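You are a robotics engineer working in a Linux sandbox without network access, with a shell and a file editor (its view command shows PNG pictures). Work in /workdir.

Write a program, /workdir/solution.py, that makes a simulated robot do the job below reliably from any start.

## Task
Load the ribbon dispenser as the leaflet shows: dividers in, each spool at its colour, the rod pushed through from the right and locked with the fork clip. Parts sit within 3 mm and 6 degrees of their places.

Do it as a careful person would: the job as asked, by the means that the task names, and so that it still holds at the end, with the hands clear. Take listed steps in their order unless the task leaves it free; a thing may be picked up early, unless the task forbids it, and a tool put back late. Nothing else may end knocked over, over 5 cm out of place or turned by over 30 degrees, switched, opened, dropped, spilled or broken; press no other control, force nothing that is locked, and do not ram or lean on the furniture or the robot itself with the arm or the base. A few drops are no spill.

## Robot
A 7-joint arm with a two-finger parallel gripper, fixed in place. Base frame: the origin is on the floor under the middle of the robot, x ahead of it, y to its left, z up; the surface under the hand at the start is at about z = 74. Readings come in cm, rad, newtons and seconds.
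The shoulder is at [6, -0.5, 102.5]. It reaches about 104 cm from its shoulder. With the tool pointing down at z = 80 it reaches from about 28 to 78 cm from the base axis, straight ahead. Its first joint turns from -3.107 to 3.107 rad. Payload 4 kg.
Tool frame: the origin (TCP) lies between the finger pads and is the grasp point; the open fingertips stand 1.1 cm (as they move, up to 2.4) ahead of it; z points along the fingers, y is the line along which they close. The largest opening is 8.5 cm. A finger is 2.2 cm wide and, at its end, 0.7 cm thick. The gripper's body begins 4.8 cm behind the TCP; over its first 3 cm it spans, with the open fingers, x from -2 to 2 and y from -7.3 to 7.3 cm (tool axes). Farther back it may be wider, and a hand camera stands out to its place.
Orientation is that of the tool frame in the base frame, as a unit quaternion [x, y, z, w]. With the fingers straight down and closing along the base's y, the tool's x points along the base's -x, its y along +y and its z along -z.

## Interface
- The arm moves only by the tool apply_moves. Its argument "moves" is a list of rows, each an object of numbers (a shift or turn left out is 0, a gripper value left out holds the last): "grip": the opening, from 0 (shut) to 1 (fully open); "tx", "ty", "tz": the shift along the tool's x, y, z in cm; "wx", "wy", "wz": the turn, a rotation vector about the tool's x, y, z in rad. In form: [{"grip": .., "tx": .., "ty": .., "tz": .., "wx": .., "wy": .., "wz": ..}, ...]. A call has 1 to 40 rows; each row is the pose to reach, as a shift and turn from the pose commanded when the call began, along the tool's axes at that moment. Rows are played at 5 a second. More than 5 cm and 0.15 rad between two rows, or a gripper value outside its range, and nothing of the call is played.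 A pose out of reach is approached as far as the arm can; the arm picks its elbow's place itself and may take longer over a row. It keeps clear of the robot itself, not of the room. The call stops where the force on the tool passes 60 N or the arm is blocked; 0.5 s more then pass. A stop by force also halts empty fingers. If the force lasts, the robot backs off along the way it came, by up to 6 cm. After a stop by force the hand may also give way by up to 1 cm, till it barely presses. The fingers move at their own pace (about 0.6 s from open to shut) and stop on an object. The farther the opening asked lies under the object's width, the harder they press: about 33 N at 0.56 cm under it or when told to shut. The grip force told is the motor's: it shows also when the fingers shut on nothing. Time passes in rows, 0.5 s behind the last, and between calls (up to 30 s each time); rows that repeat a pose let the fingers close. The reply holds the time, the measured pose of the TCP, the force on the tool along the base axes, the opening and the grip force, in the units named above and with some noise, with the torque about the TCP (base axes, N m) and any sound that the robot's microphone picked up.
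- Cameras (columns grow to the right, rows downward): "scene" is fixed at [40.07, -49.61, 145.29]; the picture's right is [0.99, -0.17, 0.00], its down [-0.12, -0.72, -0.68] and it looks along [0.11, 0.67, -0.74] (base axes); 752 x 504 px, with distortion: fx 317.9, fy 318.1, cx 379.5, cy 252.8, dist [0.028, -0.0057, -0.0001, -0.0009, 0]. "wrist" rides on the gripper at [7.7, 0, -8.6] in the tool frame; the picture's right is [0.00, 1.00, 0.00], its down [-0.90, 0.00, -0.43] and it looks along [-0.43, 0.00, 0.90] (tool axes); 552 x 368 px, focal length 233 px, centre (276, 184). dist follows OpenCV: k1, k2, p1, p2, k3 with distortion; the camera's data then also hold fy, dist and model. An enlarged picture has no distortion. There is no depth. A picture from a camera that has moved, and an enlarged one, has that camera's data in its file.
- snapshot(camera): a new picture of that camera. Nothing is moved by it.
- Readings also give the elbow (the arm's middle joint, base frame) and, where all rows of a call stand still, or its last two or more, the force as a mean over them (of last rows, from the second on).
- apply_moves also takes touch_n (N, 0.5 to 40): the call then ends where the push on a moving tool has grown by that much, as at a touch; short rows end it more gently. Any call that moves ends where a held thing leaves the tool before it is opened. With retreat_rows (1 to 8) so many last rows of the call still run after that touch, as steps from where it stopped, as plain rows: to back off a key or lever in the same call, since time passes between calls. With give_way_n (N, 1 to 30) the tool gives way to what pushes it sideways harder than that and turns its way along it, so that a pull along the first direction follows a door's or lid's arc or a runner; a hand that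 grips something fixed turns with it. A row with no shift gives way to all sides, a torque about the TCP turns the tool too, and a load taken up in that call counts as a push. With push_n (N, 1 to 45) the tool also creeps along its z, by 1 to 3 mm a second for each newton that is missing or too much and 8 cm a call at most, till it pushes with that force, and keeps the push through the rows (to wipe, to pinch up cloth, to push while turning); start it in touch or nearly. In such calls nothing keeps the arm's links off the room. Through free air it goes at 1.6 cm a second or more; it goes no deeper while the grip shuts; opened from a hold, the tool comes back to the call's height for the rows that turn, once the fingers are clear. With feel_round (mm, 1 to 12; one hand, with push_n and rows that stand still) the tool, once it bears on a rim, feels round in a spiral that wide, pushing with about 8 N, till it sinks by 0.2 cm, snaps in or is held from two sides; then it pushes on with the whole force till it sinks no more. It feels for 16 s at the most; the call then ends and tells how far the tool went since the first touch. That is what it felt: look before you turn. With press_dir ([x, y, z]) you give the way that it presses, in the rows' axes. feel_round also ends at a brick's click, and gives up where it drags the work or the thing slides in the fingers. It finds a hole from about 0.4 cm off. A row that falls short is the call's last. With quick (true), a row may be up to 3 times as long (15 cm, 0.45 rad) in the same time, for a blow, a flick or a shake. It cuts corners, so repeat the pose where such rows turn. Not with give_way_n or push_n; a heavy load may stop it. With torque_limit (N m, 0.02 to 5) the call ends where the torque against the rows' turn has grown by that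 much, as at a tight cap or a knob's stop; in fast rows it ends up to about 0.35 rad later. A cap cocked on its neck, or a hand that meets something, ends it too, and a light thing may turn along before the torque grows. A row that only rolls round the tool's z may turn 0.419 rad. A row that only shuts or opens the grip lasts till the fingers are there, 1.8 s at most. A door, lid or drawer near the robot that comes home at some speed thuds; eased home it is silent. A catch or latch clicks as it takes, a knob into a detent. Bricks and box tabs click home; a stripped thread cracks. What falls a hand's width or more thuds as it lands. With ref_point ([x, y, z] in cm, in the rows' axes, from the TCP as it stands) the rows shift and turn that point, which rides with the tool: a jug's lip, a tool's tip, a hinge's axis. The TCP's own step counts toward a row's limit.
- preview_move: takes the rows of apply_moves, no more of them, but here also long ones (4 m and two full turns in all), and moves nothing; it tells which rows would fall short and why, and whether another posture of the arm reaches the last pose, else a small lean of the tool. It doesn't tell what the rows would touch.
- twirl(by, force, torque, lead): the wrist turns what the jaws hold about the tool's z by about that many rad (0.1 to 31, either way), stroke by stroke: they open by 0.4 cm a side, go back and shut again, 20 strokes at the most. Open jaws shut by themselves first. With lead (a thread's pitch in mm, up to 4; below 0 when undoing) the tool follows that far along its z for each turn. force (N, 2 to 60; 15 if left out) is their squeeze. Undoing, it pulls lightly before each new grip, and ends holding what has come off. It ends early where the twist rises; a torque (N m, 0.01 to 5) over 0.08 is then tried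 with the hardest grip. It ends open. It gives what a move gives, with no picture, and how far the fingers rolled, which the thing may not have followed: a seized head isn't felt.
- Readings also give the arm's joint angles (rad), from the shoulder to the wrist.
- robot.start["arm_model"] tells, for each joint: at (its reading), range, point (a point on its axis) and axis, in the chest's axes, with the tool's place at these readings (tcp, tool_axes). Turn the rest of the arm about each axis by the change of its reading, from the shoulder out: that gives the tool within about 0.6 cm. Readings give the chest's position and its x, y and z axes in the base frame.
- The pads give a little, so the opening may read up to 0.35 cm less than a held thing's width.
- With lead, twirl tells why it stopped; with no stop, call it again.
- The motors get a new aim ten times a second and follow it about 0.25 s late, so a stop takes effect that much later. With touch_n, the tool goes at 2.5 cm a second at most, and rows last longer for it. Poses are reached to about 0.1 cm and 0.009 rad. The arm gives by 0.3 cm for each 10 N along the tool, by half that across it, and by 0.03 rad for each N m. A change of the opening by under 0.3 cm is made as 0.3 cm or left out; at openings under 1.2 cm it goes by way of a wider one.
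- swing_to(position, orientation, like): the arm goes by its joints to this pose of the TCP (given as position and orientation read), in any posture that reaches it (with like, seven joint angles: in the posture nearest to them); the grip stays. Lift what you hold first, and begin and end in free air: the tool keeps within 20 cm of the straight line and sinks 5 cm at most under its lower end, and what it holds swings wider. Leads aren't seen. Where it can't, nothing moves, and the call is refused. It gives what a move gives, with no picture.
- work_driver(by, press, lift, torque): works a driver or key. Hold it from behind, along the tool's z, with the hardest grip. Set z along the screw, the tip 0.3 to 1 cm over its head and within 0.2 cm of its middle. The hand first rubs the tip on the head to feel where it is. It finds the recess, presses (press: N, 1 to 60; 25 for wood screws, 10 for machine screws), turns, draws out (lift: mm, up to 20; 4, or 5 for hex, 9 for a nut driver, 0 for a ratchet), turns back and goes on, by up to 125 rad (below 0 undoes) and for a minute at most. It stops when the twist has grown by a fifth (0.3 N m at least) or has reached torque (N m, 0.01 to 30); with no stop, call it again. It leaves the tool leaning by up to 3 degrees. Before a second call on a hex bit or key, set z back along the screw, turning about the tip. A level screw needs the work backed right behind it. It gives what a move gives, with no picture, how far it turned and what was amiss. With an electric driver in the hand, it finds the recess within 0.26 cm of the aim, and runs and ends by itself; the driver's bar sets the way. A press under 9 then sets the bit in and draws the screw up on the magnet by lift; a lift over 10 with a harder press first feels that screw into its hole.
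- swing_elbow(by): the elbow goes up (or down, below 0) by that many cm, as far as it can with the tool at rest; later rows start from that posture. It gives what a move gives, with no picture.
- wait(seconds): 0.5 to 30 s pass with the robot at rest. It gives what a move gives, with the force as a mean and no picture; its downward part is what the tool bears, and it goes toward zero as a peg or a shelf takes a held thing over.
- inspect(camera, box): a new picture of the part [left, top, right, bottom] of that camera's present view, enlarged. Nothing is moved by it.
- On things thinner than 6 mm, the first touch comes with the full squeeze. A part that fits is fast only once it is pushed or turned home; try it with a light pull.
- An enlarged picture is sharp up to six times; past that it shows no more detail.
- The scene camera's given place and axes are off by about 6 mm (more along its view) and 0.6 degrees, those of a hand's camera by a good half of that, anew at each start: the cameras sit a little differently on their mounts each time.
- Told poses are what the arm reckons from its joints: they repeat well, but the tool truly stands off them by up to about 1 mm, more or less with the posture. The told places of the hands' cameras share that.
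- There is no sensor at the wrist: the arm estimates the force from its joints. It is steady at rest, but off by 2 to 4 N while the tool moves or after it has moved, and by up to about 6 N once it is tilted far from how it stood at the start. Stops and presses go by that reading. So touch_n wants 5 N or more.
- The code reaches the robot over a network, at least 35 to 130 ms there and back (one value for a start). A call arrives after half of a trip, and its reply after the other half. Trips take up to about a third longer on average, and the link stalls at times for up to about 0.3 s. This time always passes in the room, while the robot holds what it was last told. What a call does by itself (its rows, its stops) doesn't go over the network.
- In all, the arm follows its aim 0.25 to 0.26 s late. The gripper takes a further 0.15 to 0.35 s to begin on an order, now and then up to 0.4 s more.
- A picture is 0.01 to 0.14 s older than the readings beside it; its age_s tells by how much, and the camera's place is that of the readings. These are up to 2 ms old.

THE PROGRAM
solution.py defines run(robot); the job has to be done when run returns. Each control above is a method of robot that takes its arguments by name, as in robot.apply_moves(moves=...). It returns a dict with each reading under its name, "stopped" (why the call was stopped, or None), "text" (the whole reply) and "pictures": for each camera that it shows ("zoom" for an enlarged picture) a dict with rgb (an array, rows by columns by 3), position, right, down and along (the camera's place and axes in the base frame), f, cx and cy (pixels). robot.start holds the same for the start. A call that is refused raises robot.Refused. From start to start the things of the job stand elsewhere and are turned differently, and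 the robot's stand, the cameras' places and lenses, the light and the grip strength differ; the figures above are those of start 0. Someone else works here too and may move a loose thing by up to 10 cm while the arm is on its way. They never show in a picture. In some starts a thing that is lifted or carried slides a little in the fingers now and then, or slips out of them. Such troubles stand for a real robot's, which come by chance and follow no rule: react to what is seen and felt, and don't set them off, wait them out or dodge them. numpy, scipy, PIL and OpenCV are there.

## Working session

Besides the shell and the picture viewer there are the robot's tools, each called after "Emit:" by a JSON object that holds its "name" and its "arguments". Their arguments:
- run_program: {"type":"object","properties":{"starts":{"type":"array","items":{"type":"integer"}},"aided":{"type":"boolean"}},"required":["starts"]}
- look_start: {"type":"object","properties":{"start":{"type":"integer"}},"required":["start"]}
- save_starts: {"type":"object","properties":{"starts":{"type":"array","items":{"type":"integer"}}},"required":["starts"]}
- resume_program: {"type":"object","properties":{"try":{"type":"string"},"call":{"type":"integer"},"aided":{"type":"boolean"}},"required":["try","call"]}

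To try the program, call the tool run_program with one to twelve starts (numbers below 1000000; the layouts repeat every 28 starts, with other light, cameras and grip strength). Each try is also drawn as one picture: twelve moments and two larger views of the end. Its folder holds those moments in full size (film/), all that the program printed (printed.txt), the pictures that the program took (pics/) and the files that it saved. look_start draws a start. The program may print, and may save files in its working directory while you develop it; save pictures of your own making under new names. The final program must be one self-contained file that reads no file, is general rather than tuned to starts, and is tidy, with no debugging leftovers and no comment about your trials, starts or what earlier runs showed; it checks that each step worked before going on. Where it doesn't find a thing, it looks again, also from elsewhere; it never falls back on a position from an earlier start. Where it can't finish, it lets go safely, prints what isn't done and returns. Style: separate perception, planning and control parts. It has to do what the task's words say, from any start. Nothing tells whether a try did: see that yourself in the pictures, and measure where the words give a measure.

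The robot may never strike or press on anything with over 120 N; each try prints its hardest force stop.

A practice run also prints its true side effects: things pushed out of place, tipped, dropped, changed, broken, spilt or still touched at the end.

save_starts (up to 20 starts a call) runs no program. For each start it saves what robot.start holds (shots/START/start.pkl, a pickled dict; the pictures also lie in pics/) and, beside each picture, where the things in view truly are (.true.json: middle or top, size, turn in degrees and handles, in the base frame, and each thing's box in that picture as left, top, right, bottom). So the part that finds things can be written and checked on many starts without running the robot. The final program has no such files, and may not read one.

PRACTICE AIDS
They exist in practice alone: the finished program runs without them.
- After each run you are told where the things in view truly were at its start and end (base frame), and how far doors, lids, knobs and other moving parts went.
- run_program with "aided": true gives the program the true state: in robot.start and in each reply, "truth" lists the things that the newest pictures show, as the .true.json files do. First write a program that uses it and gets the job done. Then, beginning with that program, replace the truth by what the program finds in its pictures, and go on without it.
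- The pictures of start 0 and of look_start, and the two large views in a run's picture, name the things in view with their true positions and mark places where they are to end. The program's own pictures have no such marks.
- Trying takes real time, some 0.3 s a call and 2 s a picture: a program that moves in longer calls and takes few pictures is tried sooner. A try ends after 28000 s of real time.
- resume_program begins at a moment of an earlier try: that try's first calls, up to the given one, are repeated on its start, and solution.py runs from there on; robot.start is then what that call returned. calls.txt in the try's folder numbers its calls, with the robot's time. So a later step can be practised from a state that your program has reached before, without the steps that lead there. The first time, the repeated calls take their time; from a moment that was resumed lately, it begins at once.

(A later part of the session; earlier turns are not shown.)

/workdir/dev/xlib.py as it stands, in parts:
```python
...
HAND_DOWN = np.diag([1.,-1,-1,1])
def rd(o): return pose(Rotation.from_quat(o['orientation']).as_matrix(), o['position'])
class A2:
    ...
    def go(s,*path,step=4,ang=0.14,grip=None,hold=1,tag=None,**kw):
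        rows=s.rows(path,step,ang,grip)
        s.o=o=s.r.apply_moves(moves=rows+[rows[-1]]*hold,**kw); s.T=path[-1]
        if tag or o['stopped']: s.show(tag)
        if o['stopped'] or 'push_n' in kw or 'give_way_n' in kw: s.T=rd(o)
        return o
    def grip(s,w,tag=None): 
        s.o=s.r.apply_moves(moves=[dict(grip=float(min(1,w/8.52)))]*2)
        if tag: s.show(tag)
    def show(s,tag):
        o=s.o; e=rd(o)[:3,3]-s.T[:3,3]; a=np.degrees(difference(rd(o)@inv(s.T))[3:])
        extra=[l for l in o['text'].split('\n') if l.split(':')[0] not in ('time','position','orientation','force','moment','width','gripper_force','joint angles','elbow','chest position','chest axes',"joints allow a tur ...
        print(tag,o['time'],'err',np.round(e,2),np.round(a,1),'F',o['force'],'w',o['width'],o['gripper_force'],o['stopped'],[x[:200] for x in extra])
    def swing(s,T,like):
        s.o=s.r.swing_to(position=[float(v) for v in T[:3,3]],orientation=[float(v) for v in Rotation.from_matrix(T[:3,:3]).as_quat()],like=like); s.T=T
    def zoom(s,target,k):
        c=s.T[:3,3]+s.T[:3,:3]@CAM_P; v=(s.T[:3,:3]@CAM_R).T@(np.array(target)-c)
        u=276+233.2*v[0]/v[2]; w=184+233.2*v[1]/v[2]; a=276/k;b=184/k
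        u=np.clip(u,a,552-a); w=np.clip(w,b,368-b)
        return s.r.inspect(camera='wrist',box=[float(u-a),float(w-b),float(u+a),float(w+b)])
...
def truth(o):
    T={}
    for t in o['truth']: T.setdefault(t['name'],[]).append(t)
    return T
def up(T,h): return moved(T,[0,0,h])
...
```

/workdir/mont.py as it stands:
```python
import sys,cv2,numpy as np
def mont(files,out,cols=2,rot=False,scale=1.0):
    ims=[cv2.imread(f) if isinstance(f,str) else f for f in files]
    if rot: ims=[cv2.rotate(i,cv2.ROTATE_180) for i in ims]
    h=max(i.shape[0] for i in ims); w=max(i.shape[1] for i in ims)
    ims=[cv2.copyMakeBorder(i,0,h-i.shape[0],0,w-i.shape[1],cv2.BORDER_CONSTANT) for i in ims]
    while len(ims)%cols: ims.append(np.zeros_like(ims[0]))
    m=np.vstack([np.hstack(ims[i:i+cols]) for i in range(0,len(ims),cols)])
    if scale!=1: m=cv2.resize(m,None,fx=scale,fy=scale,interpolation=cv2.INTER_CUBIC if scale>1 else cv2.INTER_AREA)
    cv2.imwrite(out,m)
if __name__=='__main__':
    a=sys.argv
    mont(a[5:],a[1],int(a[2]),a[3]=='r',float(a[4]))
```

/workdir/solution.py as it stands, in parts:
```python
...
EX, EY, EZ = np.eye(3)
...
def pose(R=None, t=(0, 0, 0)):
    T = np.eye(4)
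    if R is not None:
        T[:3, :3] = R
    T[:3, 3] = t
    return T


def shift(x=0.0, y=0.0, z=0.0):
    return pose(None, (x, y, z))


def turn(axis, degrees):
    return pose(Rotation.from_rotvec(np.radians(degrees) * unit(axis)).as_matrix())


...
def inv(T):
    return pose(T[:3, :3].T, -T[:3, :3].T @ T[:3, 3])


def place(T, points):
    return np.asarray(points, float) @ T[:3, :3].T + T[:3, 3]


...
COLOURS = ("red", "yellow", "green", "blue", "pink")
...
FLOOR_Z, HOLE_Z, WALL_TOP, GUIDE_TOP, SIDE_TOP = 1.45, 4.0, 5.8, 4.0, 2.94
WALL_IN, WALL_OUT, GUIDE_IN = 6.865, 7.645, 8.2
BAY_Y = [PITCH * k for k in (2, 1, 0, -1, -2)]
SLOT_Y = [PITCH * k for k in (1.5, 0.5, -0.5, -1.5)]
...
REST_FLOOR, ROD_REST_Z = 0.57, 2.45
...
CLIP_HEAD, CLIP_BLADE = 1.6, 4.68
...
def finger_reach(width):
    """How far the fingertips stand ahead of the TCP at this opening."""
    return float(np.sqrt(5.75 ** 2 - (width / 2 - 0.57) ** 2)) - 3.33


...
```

View /workdir/pics/m1.png

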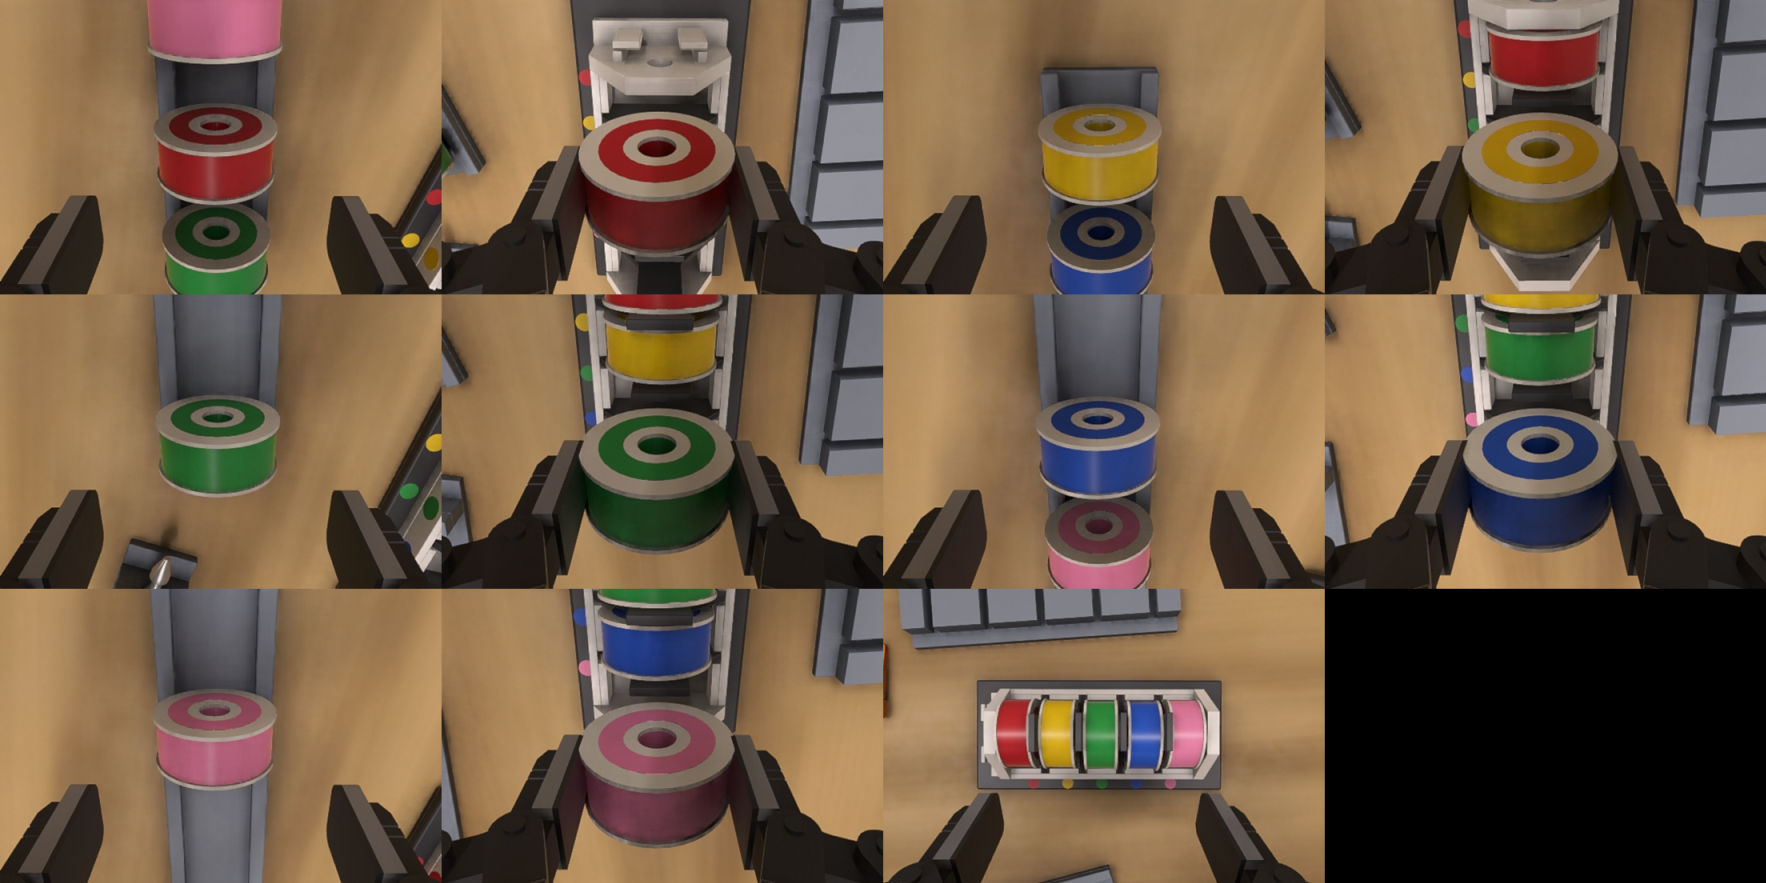

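```bash
cd /workdir
sed -i 's/,\[x\[:200\] for x in extra\])/,[x[:150] for x in extra if not x.startswith(("stopped","mean"))])/; s/o\[.gripper_force.\],o\[.stopped.\],\[x/o["gripper_force"],(o["stopped"] or "")[:50],[x/' dev/xlib.py
cat > dev/x3.py <<'EOF'
def run(robot):
    a=A2(robot); D=shift(61.6,-5.9,74)@turn(EZ,-4)@shift(0,-0.26,0)
    P=shift(44.5,-21.1,76.45)@turn(EZ,-10)@shift(0,-7.5,0)
    G=shift(0,-1.5,-0.4)@turn(EX,18)@turn(EZ,-90)@HAND_DOWN@shift(0,0,-2.38)
    a.go(up(P@G,12),grip=4); a.go(up(P@G,5),hold=2);a.zoom(P[:3,3],1.5); a.go(P@G,step=2,tag='at')
    a.grip(0,'shut'); a.go(up(P@G,8),step=2,hold=3,tag='lift'); a.zoom(place(P,[0,10,8]),2.0); a.zoom(place(P,[0,16,8]),6.0)
    S=lambda back: D@shift(0,-WALL_OUT-back,HOLE_Z)@G
    a.go(up(S(19.5),6),S(19.5),hold=3,tag='pre'); a.zoom(place(D,[0,-9,4]),2.0);a.zoom(place(D,[0,-9,4]),6.0)
    for b in (15,12,9,6,3,1.5,0.6,-0.3):
        a.go(S(b),step=0.5,hold=0,touch_n=12,tag='in%g'%b); print('   M',a.o['moment'],np.round(place(inv(D),place(rd(a.o)@inv(G),[0,0,0])),2))
        if a.o['stopped']: break
    a.zoom(place(a.T,[0,0,3.5]),1.3)
    a.grip(4); a.go(up(a.T,9))
    a.go(D@shift(-4,0,13)@turn(EY,-25)@HAND_DOWN,grip=8.5)
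    a.zoom(D[:3,3],1.5)
EOF
cat src/*.py dev/xlib.py dev/x3.py > solution.py
```

```text
(no output)
```

Emit:
{"name": "resume_program", "arguments": {"try": "009_start1", "call": 129, "aided": true}}

```text
start 1: the program ran to its end; ended at 234 s after 24 calls; force stops 0; side effects: none; picture: runs/010_start1/film.png
truly, at the start (base frame, cm): white ribbon dispenser middle [61.6, -5.9, 76.9], turned -94.0 degrees; red ribbon spool middle [46.4, 1.4, 77.1], turned -169.0 degrees; yellow ribbon spool middle [43.2, 17.3, 77.1], turned -169.0 degrees; green ribbon spool middle [47.4, -3.9, 77.1], turned -169.0 degrees; blue ribbon spool middle [44.3, 12.0, 77.1], turned -169.0 degrees; pink ribbon spool middle [45.3, 6.7, 77.1], turned -169.0 degrees; black divider middle [73.6, 2.5, 77.3], turned -90.0 degrees; black divider middle [73.6, -2.0, 77.3], turned -90.0 degrees; black divider middle [73.6, -6.5, 77.3], turned -90.0 degrees; black divider middle [73.6, -11.0, 77.3], turned -90.0 degrees; orange fork clip middle [67.7, 13.4, 74.5], turned 175.0 degrees; spindle rod middle [44.5, -21.1, 76.5], turned -10.0 degrees; spool rest middle [45.3, 6.7, 74.6], turned -79.0 degrees
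truly, at the end (base frame, cm): white ribbon dispenser middle [61.6, -5.9, 76.9], turned -94.0 degrees; red ribbon spool middle [62.0, -0.5, 78.0], turned 176.0 degrees; yellow ribbon spool middle [61.8, -3.3, 78.0], turned 176.0 degrees; green ribbon spool middle [61.6, -6.1, 78.0], turned 176.0 degrees; blue ribbon spool middle [61.4, -8.9, 78.0], turned 176.0 degrees; pink ribbon spool middle [61.2, -11.7, 78.0], turned 176.0 degrees; black divider middle [61.9, -1.9, 78.2], turned -94.0 degrees; black divider middle [61.7, -4.8, 78.2], turned -94.0 degrees; black divider middle [61.5, -7.6, 78.2], turned -94.0 degrees; black divider middle [61.4, -10.4, 78.2], turned -94.0 degrees; orange fork clip middle [67.7, 13.4, 74.5], turned 175.0 degrees; spindle rod middle [61.6, -6.4, 78.0], turned -4.0 degrees; divider rest middle [73.6, -2.0, 74.9], turned -90.0 degrees; spool rest middle [45.3, 6.7, 74.6], turned -79.0 degrees; rod rest middle [44.7, -20.1, 75.4], turned -100.0 degrees; leaflet middle [88.2, -7.0, 87.3], turned -90.0 degrees
at 205.8 err [-0.05  0.04 -0.09] [ 0.1  0.2 -0.1] F [0.3, -1.0, 1.4] w 4.0 0.0  []
shut 207.2 err [-0.05  0.04 -0.09] [-0.   0.1 -0.1] F [0.2, -1.0, 1.6] w 2.37 23.4  []
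lift 209.4 err [-0.04 -0.01 -0.14] [-0.1  0.  -0.1] F [0.6, -0.1, 0.2] w 2.37 23.3  []
pre 212.5 err [-0.04  0.02 -0.12] [0.2 0.3 0.1] F [-0.2, -1.3, 2.0] w 2.37 22.4  []
in15 215.3 err [-0.04  0.09 -0.15] [0.2 0.3 0.1] F [-0.4, 0.4, -1.5] w 2.37 22.7  []
   M [0.22, -0.18, 0.05] [ -0.06 -22.55   3.86]
in12 217.4 err [ 0.    0.07 -0.09] [0.2 0.3 0.1] F [0.0, -0.2, -0.5] w 2.37 23.3  []
   M [0.23, -0.17, 0.11] [-1.000e-02 -1.957e+01  3.920e+00]
in9 219.4 err [-0.02  0.09 -0.08] [0.2 0.3 0.1] F [0.1, 0.2, 0.3] w 2.37 22.7  []
   M [0.17, -0.06, -0.15] [ -0.05 -16.55   3.93]
in6 221.4 err [-0.02  0.08 -0.06] [0.2 0.3 0.1] F [0.1, -1.9, 1.5] w 2.37 22.8  []
   M [0.25, -0.04, 0.01] [ -0.04 -13.56   3.95]
in3 223.2 err [-0.03 -0.01 -0.08] [0.2 0.3 0.1] F [0.5, -1.5, -1.0] w 2.37 22.9  []
   M [0.56, 0.04, -0.1] [ -0.05 -10.65   3.93]
in1.5 224.6 err [-0.04  0.04 -0.08] [0.2 0.3 0.1] F [0.0, -2.6, 0.8] w 2.37 23.0  []
   M [0.42, -0.14, -0.04] [-0.05 -9.1   3.93]
in0.6 225.6 err [-0.03  0.07 -0.12] [0.2 0.1 0.1] F [0.4, -1.1, -1.0] w 2.37 22.5  []
   M [0.29, -0.23, 0.01] [-0.04 -8.17  3.89]
in-0.3 226.6 err [-0.06 -0.35 -0.11] [-0.1  0.2 -0.1] F [0.9, -6.4, -2.5] w 2.37 22.7  []
   M [0.2, -0.01, 0.01] [-0.04 -7.71  3.88]
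```

```bash
cd /workdir && python3 mont.py pics/m1.png 3 n 1.0 runs/010_start1/pics/*zoom.png; tail -5 runs/010_start1/calls.txt | cut -c1-200
```

```text
149 226.7 s inspect
150 228.6 s apply_moves
151 230.0 s apply_moves
152 233.4 s apply_moves
153 233.6 s inspect
```

View /workdir/pics/m1.png

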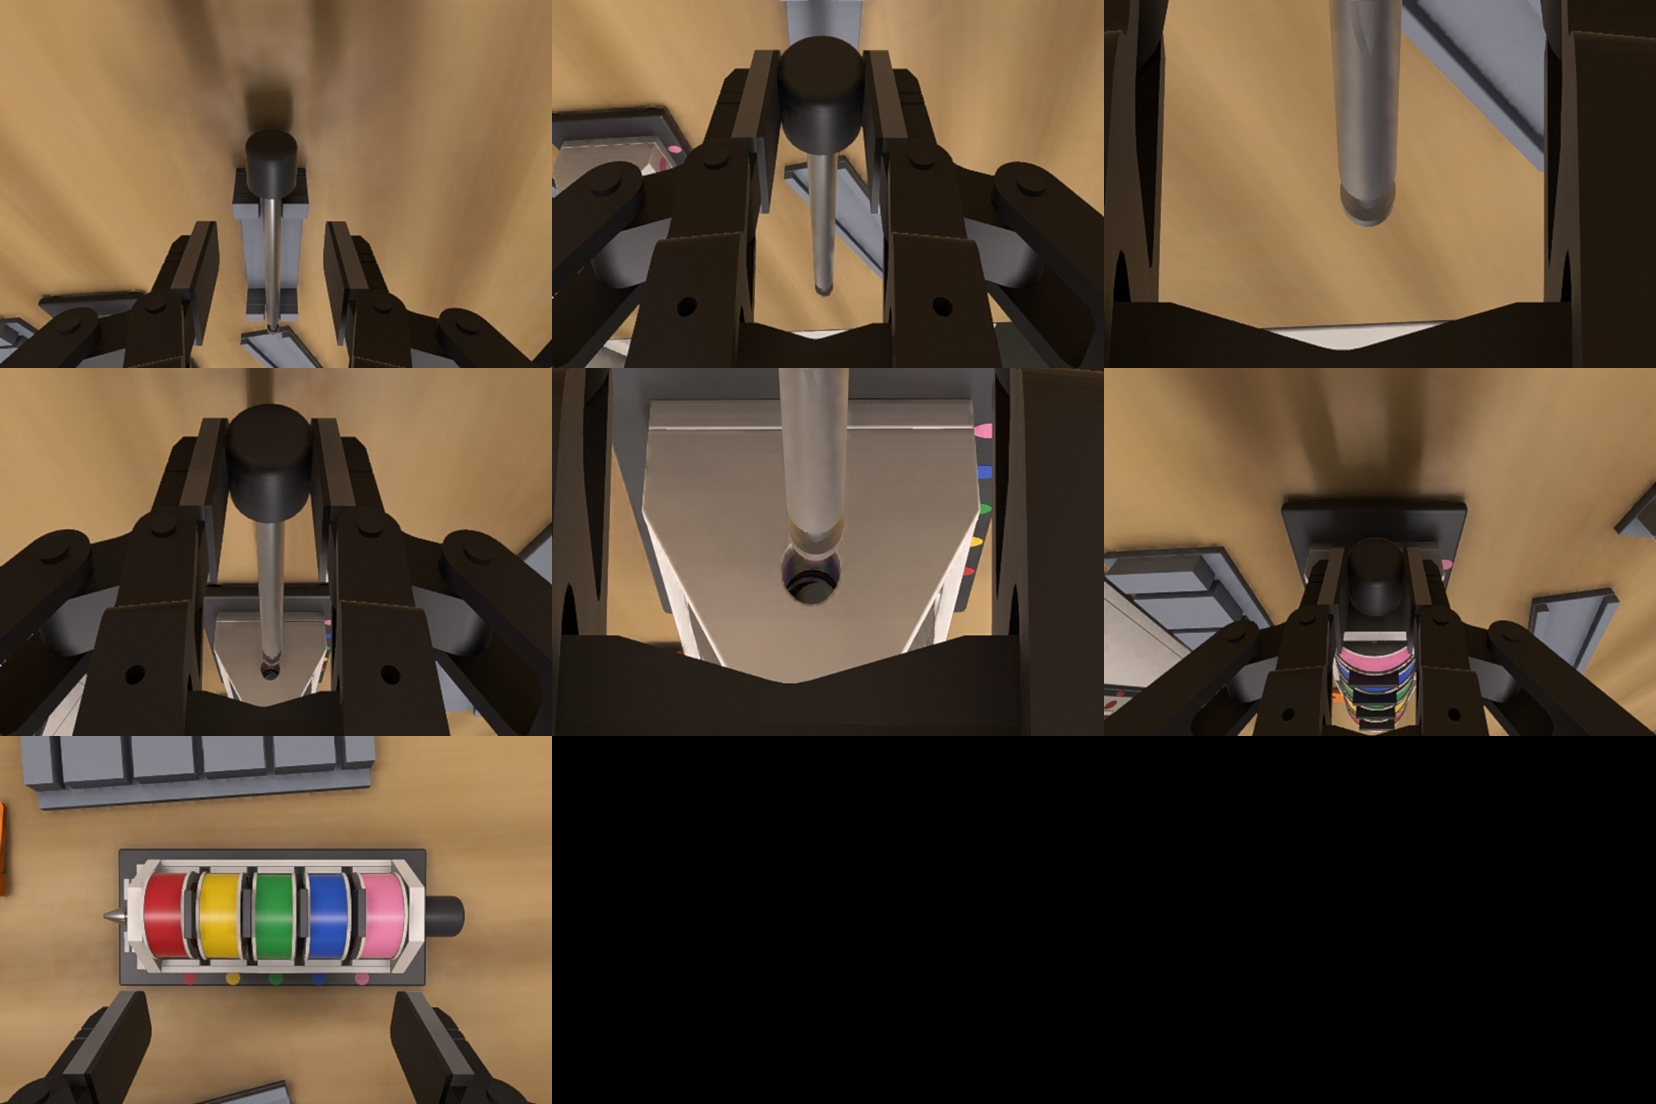

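```bash
cd /workdir
cat > dev/x4.py <<'EOF'
def run(robot):
    a=A2(robot); D=shift(61.6,-5.9,74)@turn(EZ,-4)@shift(0,-0.26,0)
    P=shift(67.7,13.4,74.47)@turn(EZ,-95)@turn(EX,85)@shift(0,0,1.6)
    al=45
    R=turn(EZ,-5)@turn(EY,-al)@HAND_DOWN
    head=place(P,[0,0,0.8]); tip=finger_reach(2.94)
    corner=np.array([head[0],head[1],74.12])
    T=pose(R[:3,:3],corner-R[:3,:3]@[-0.95,0,tip-0.15])
    G=inv(P)@T; print(np.round(G,2))
    a.go(up(T,12),grip=4.5); a.go(up(T,5),hold=2);a.zoom(P[:3,3],2.5); a.go(T,step=2,tag='at',touch_n=8)
    a.grip(0,'shut'); a.go(up(T,12),step=2,hold=3,tag='lift'); a.zoom(place(a.T,[1,0,3]),2.0)
    S=lambda h: D@shift(0,7.92,FLOOR_Z+CLIP_BLADE+h)@G
    a.go(S(10),S(5),hold=3,tag='pre'); a.zoom(place(D,[0,8,6]),1.6)
    a.go(S(3.2),hold=2);a.zoom(place(D,[0,8,6]),2)
    for b in (2.2,1.6,1.2,0.8,0.4,0,-0.4):
        a.go(S(b),step=0.3,hold=0,touch_n=12,tag='in%g'%b); print('   M',a.o['moment'],np.round(place(inv(D),place(rd(a.o)@inv(G),[0,0,-CLIP_BLADE])),2))
        if a.o['stopped']: break
    a.zoom(place(D,[0,8,5]),2)
    a.grip(4.5); a.go(a.T@shift(0,0,-4),hold=2);a.zoom(place(D,[0,8,5]),2.5); a.go(up(a.T,6))
    a.go(D@shift(-4,0,13)@turn(EY,-25)@HAND_DOWN,grip=8.5)
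    a.zoom(D[:3,3],1.5)
EOF
cat src/*.py dev/xlib.py dev/x4.py > solution.py
```

```text
(no output)
```

Emit:
{"name": "resume_program", "arguments": {"try": "010_start1", "call": 152, "aided": true}}

```text
start 1: the program ran to its end; ended at 261 s after 20 calls; force stops 0; side effects: none; picture: runs/011_start1/film.png
truly, at the start (base frame, cm): white ribbon dispenser middle [61.6, -5.9, 76.9], turned -94.0 degrees; red ribbon spool middle [46.4, 1.4, 77.1], turned -169.0 degrees; yellow ribbon spool middle [43.2, 17.3, 77.1], turned -169.0 degrees; green ribbon spool middle [47.4, -3.9, 77.1], turned -169.0 degrees; blue ribbon spool middle [44.3, 12.0, 77.1], turned -169.0 degrees; pink ribbon spool middle [45.3, 6.7, 77.1], turned -169.0 degrees; black divider middle [73.6, 2.5, 77.3], turned -90.0 degrees; black divider middle [73.6, -2.0, 77.3], turned -90.0 degrees; black divider middle [73.6, -6.5, 77.3], turned -90.0 degrees; black divider middle [73.6, -11.0, 77.3], turned -90.0 degrees; orange fork clip middle [67.7, 13.4, 74.5], turned 175.0 degrees; spindle rod middle [44.5, -21.1, 76.5], turned -10.0 degrees; spool rest middle [45.3, 6.7, 74.6], turned -79.0 degrees
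truly, at the end (base frame, cm): white ribbon dispenser middle [61.6, -5.9, 76.9], turned -94.0 degrees; red ribbon spool middle [62.0, -0.5, 78.0], turned 176.0 degrees; yellow ribbon spool middle [61.8, -3.3, 78.0], turned 176.0 degrees; green ribbon spool middle [61.6, -6.1, 78.0], turned 176.0 degrees; blue ribbon spool middle [61.4, -8.9, 78.0], turned 176.0 degrees; pink ribbon spool middle [61.2, -11.7, 78.0], turned 176.0 degrees; black divider middle [61.9, -1.9, 78.2], turned -94.0 degrees; black divider middle [61.7, -4.8, 78.2], turned -94.0 degrees; black divider middle [61.5, -7.6, 78.2], turned -94.0 degrees; black divider middle [61.4, -10.4, 78.2], turned -94.0 degrees; orange fork clip middle [58.3, 6.6, 75.0], turned 129.0 degrees; spindle rod middle [61.6, -6.4, 78.0], turned -4.0 degrees; divider rest middle [73.6, -2.0, 74.9], turned -90.0 degrees; spool rest middle [45.3, 6.7, 74.6], turned -79.0 degrees; rod rest middle [44.7, -20.1, 75.4], turned -100.0 degrees; leaflet middle [88.2, -7.0, 87.3], turned -90.0 degrees
[[-0.    1.   -0.   -0.  ]
 [ 0.77  0.   -0.64  1.58]
 [-0.64 -0.   -0.77  1.83]
 [ 0.    0.    0.    1.  ]]
at 239.9 err [-0.06 -0.03  0.  ] [-0.1  0.1  0.2] F [1.2, 3.7, 1.3] w 4.49 0.0  []
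shut 241.5 err [-0.04 -0.01  0.1 ] [-0.1 -0.2  0.2] F [1.3, 5.3, 2.9] w 3.0 23.0  []
lift 243.9 err [-0.04 -0.02 -0.05] [-0.1  0.   0.1] F [1.5, 2.5, -1.2] w 3.0 23.6  []
pre 248.7 err [-0.05 -0.05 -0.06] [ 0.1 -0.1  0.2] F [2.4, -0.9, 1.1] w 3.0 22.4  []
in2.2 251.6 err [ 0.14 -0.07  1.39] [-0.8 -0.6  0. ] F [-0.1, -0.1, 23.2] w 3.0 22.8  []
   M [-0.34, 0.55, -0.24] [0.22 7.77 5.07]
in1.6 252.8 err [ 0.26 -0.    1.34] [-0.4 -0.6  0.1] F [2.3, 0.3, 0.3] w 3.0 22.6 stopped in row 2: the force on the tool changed by []
   M [-0.01, 0.47, -0.2] [0.33 7.9  4.4 ]
```

```bash
cd /workdir && python3 mont.py pics/m1.png 3 n 1.0 runs/011_start1/pics/*zoom.png; tail -22 runs/011_start1/calls.txt | cut -c1-200 | tr '\n' ';'
```

```text
151 230.0 s apply_moves;152 233.4 s apply_moves;153 235.5 s apply_moves;154 236.9 s apply_moves;155 237.1 s inspect;156 239.9 s apply_moves;157 241.5 s apply_moves;158 243.9 s apply_moves;159 244.1 s inspect;160 248.7 s apply_moves;161 248.8 s inspect;162 250.0 s apply_moves;163 250.1 s inspect;164 251.6 s apply_moves;165 252.8 s apply_moves;166 252.9 s inspect;167 254.4 s apply_moves;168 255.8 s apply_moves;169 255.9 s inspect;170 257.2 s apply_moves;171 260.8 s apply_moves;172 260.9 s inspect;
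```

View /workdir/pics/m1.png

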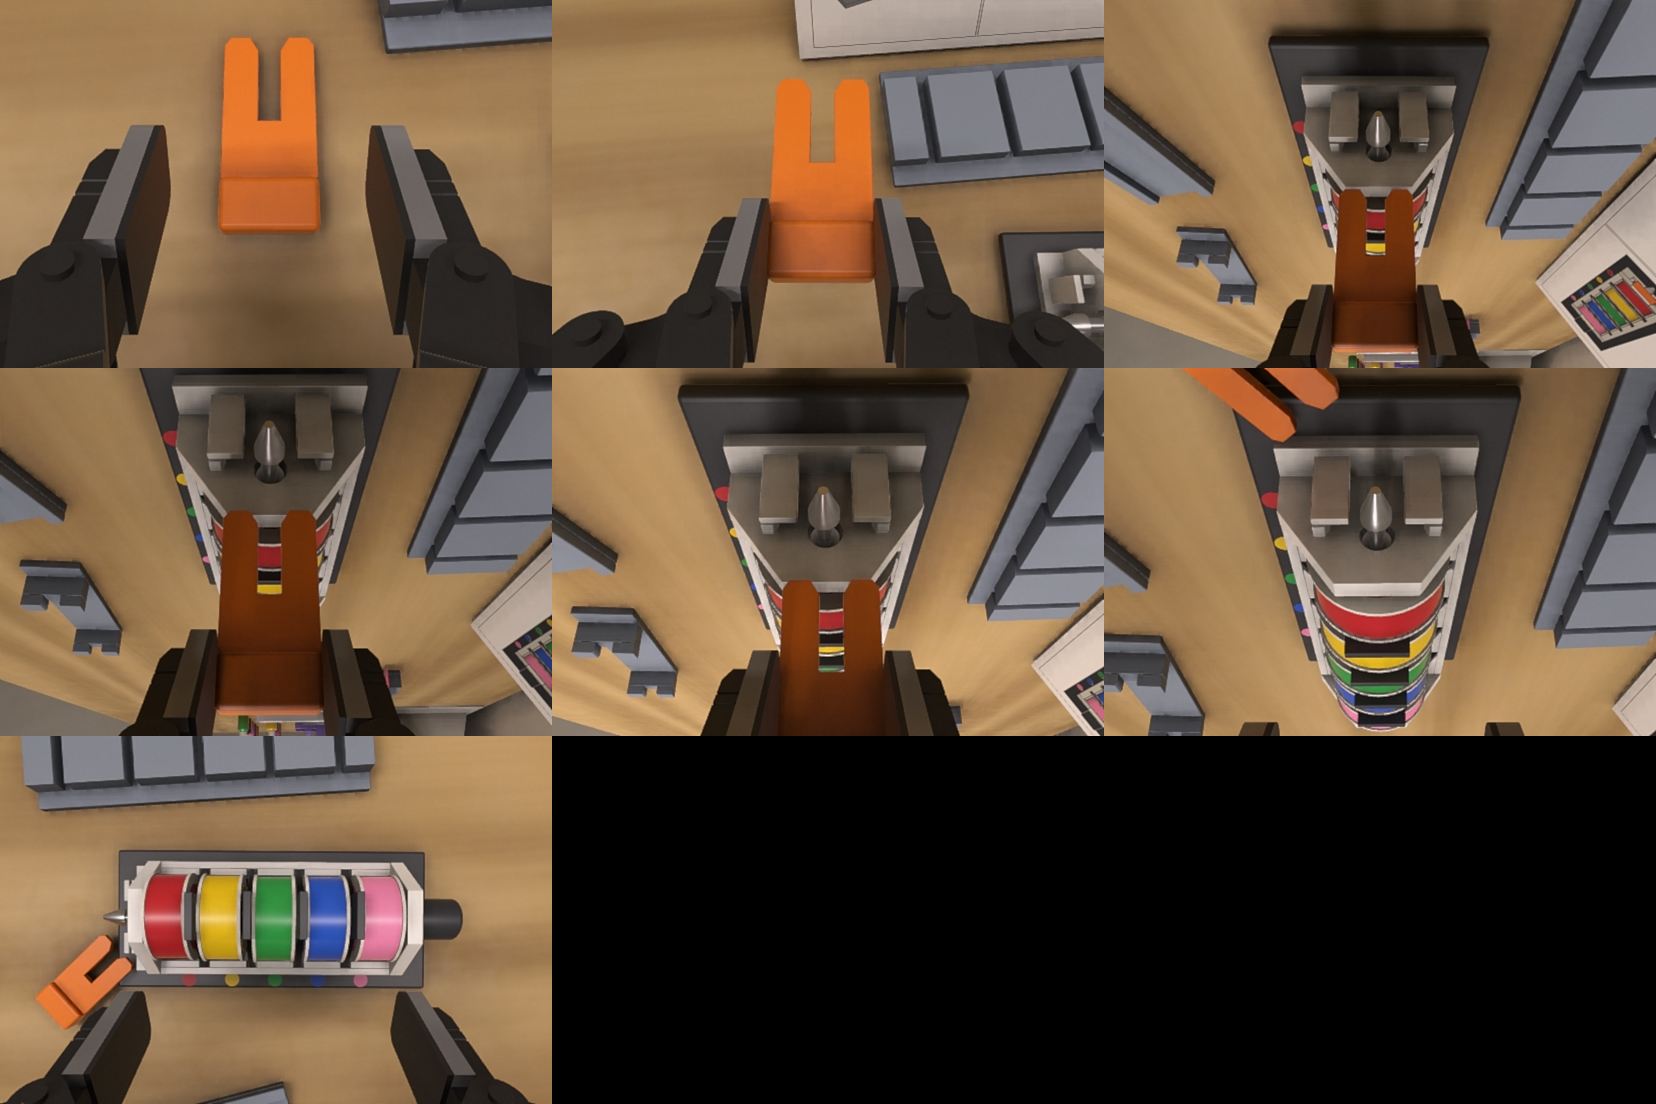

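```bash
cd /workdir
cat > dev/x5.py <<'EOF'
def run(robot):
    a=A2(robot); a.show=lambda t:None; log=[]; known={}
    def see(tag,cam='scene'):
        o=robot.snapshot(camera=cam); T=truth(o)
        log.append(dict(tag=tag,truth=o['truth'],tool=rd(a.o),w=a.o['width'],t=a.o['time'],text=a.o['text'])); known.update(T); return T
    def dframe():
        t=known['white ribbon dispenser'][0]; return shift(*t['centre'][:2],74)@turn(EZ,t['yaw']+90)@shift(0,-0.25,0)
    def fwd(T): return T if T[0,0]>0 else T@turn(EZ,180)
    def lost(tag):
        if a.o['stopped'] and 'force on the tool changed' not in a.o['stopped']: print(tag,a.o['time'],a.o['stopped'][:90],'w',a.o['width'],[l[:80] for l in a.o['text'].split('\n') if 'sound' in l or 'heard' in l])
        return a.o['width']<0.15 or (a.o['stopped'] and 'force on the tool changed' not in a.o['stopped'])
    def fetch(name,frame,G,opening,tag):
        for k in range(3):
            P=frame(); a.go(up(P@G,12),up(P@G,6),grip=opening); see(tag+' pre','wrist'); Q=frame()
            if np.linalg.norm(Q[:3,3]-P[:3,3])<0.2: break
            print(tag,'moved',np.round(Q[:3,3]-P[:3,3],1)); a.go(up(a.T,6))
        a.go(Q@G,step=2); a.grip(0); w=a.o['width']; see(tag+' shut','wrist')
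        a.go(up(a.T,10),step=2); see(tag+' lift','wrist')
        return not lost(tag+' lift')
    def giveup(tag):
        robot.wait(seconds=1); see(tag+' lost'); see(tag+' lost','wrist'); a.grip(8.5); a.go(up(a.T,10)); see(tag+' lost','wrist')
    def body():
        see('start')
        a.go(up(a.T,max(0,100-a.T[2,3]))); a.swing(shift(55,known['white ribbon dispenser'][0]['centre'][1],104)@turn(EY,-25)@HAND_DOWN,[0,0.7,0,1.3,0,1.0,0]); see('over','wrist')
        G=shift(0,0,3.8)@turn(EY,-20)@HAND_DOWN@shift(0,0,-2.4)
        for i,t in enumerate(list(known['black divider'])):
            def frame():
                u=min(known['black divider'],key=lambda u:np.linalg.norm(np.subtract(u['centre'],t['centre'])))
                return fwd(shift(*u['centre'][:2],74+REST_FLOOR)@turn(EZ,u['yaw']+90))
            if not fetch('d',frame,G,1.6,'div%d'%i): giveup('div'); continue
            S=fwd(dframe()@shift(0,SLOT_Y[i],FLOOR_Z))
            a.go(up(S@G,7),up(S@G,5.5)); see('div%d over'%i,'wrist')
            if lost('div carry'): giveup('div'); continue
            S=fwd(dframe()@shift(0,SLOT_Y[i],FLOOR_Z)); a.go(up(S@G,2.0))
            a.go(*[S@shift(0,y,z)@G for y,z in ((0,1.7),(0,1.4),(.15,1.3),(-.15,1.2),(.25,1.1),(-.25,1.0),(0,0.9),(0,-0.3))],step=0.3,hold=0,touch_n=12)
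            h=(rd(a.o)-S@G)[2,3]
            if h>0.25: print('div',i,'left',round(h,2))
            a.grip(1.6); a.go(up(a.T,7))
        G=shift(0,0,1.6)@turn(EZ,90)@HAND_DOWN
        for i,c in enumerate(COLOURS):
            def frame():
                t=known[c+' ribbon spool'][0]; return fwd(shift(*t['centre'])@turn(EZ,t['yaw']))
            if not fetch(c,frame,G,7,c): giveup(c); continue
            S=fwd(dframe()@shift(0,BAY_Y[i],3.92)); a.go(up(S@G,9),up(S@G,5.8)); see(c+' over','wrist')
            if lost(c+' carry'): giveup(c); continue
            S=fwd(dframe()@shift(0,BAY_Y[i],3.92)); a.go(up(S@G,5.7))
            a.go(up(a.T,-6.1),step=0.4,hold=0,touch_n=8); h=(rd(a.o)-S@G)[2,3]
            if h>0.3: print(c,'left',round(h,2))
            a.grip(6); a.go(up(a.T,9))
        a.go(shift(52,-5,100)@HAND_DOWN); see('mid')
        G=shift(0,-1.5,-0.4)@turn(EX,18)@turn(EZ,-90)@HAND_DOWN@shift(0,0,-2.38)
        def frame():
            t=known['spindle rod'][0]; return shift(*t['centre'])@turn(EZ,t['yaw'])@shift(0,-7.5,-0.05)
        if not fetch('rod',frame,G,4,'rod'): giveup('rod'); return
        D=dframe(); S=lambda back: D@shift(0,-WALL_OUT-back,HOLE_Z+0.08)@G
        if D[0,0]<0: a.go(shift(58,D[1,3],98)@HAND_DOWN)
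        a.go(up(S(19.5),8),S(19.5)); see('rod over','wrist')
        if lost('rod carry'): giveup('rod'); return
        a.go(S(-0.3),step=0.5,hold=0,touch_n=12); print('rod',np.round(place(inv(D),place(rd(a.o)@inv(G),[0,0,0])),2))
        a.grip(4); a.go(up(a.T,10)); see('end')
    try: body()
    except Exception as e: print('EXC',repr(e)[:100])
    pickle.dump(log,open('log.pkl','wb'))
EOF
cat src/*.py dev/xlib.py dev/x5.py > solution.py
```

```text
(no output)
```

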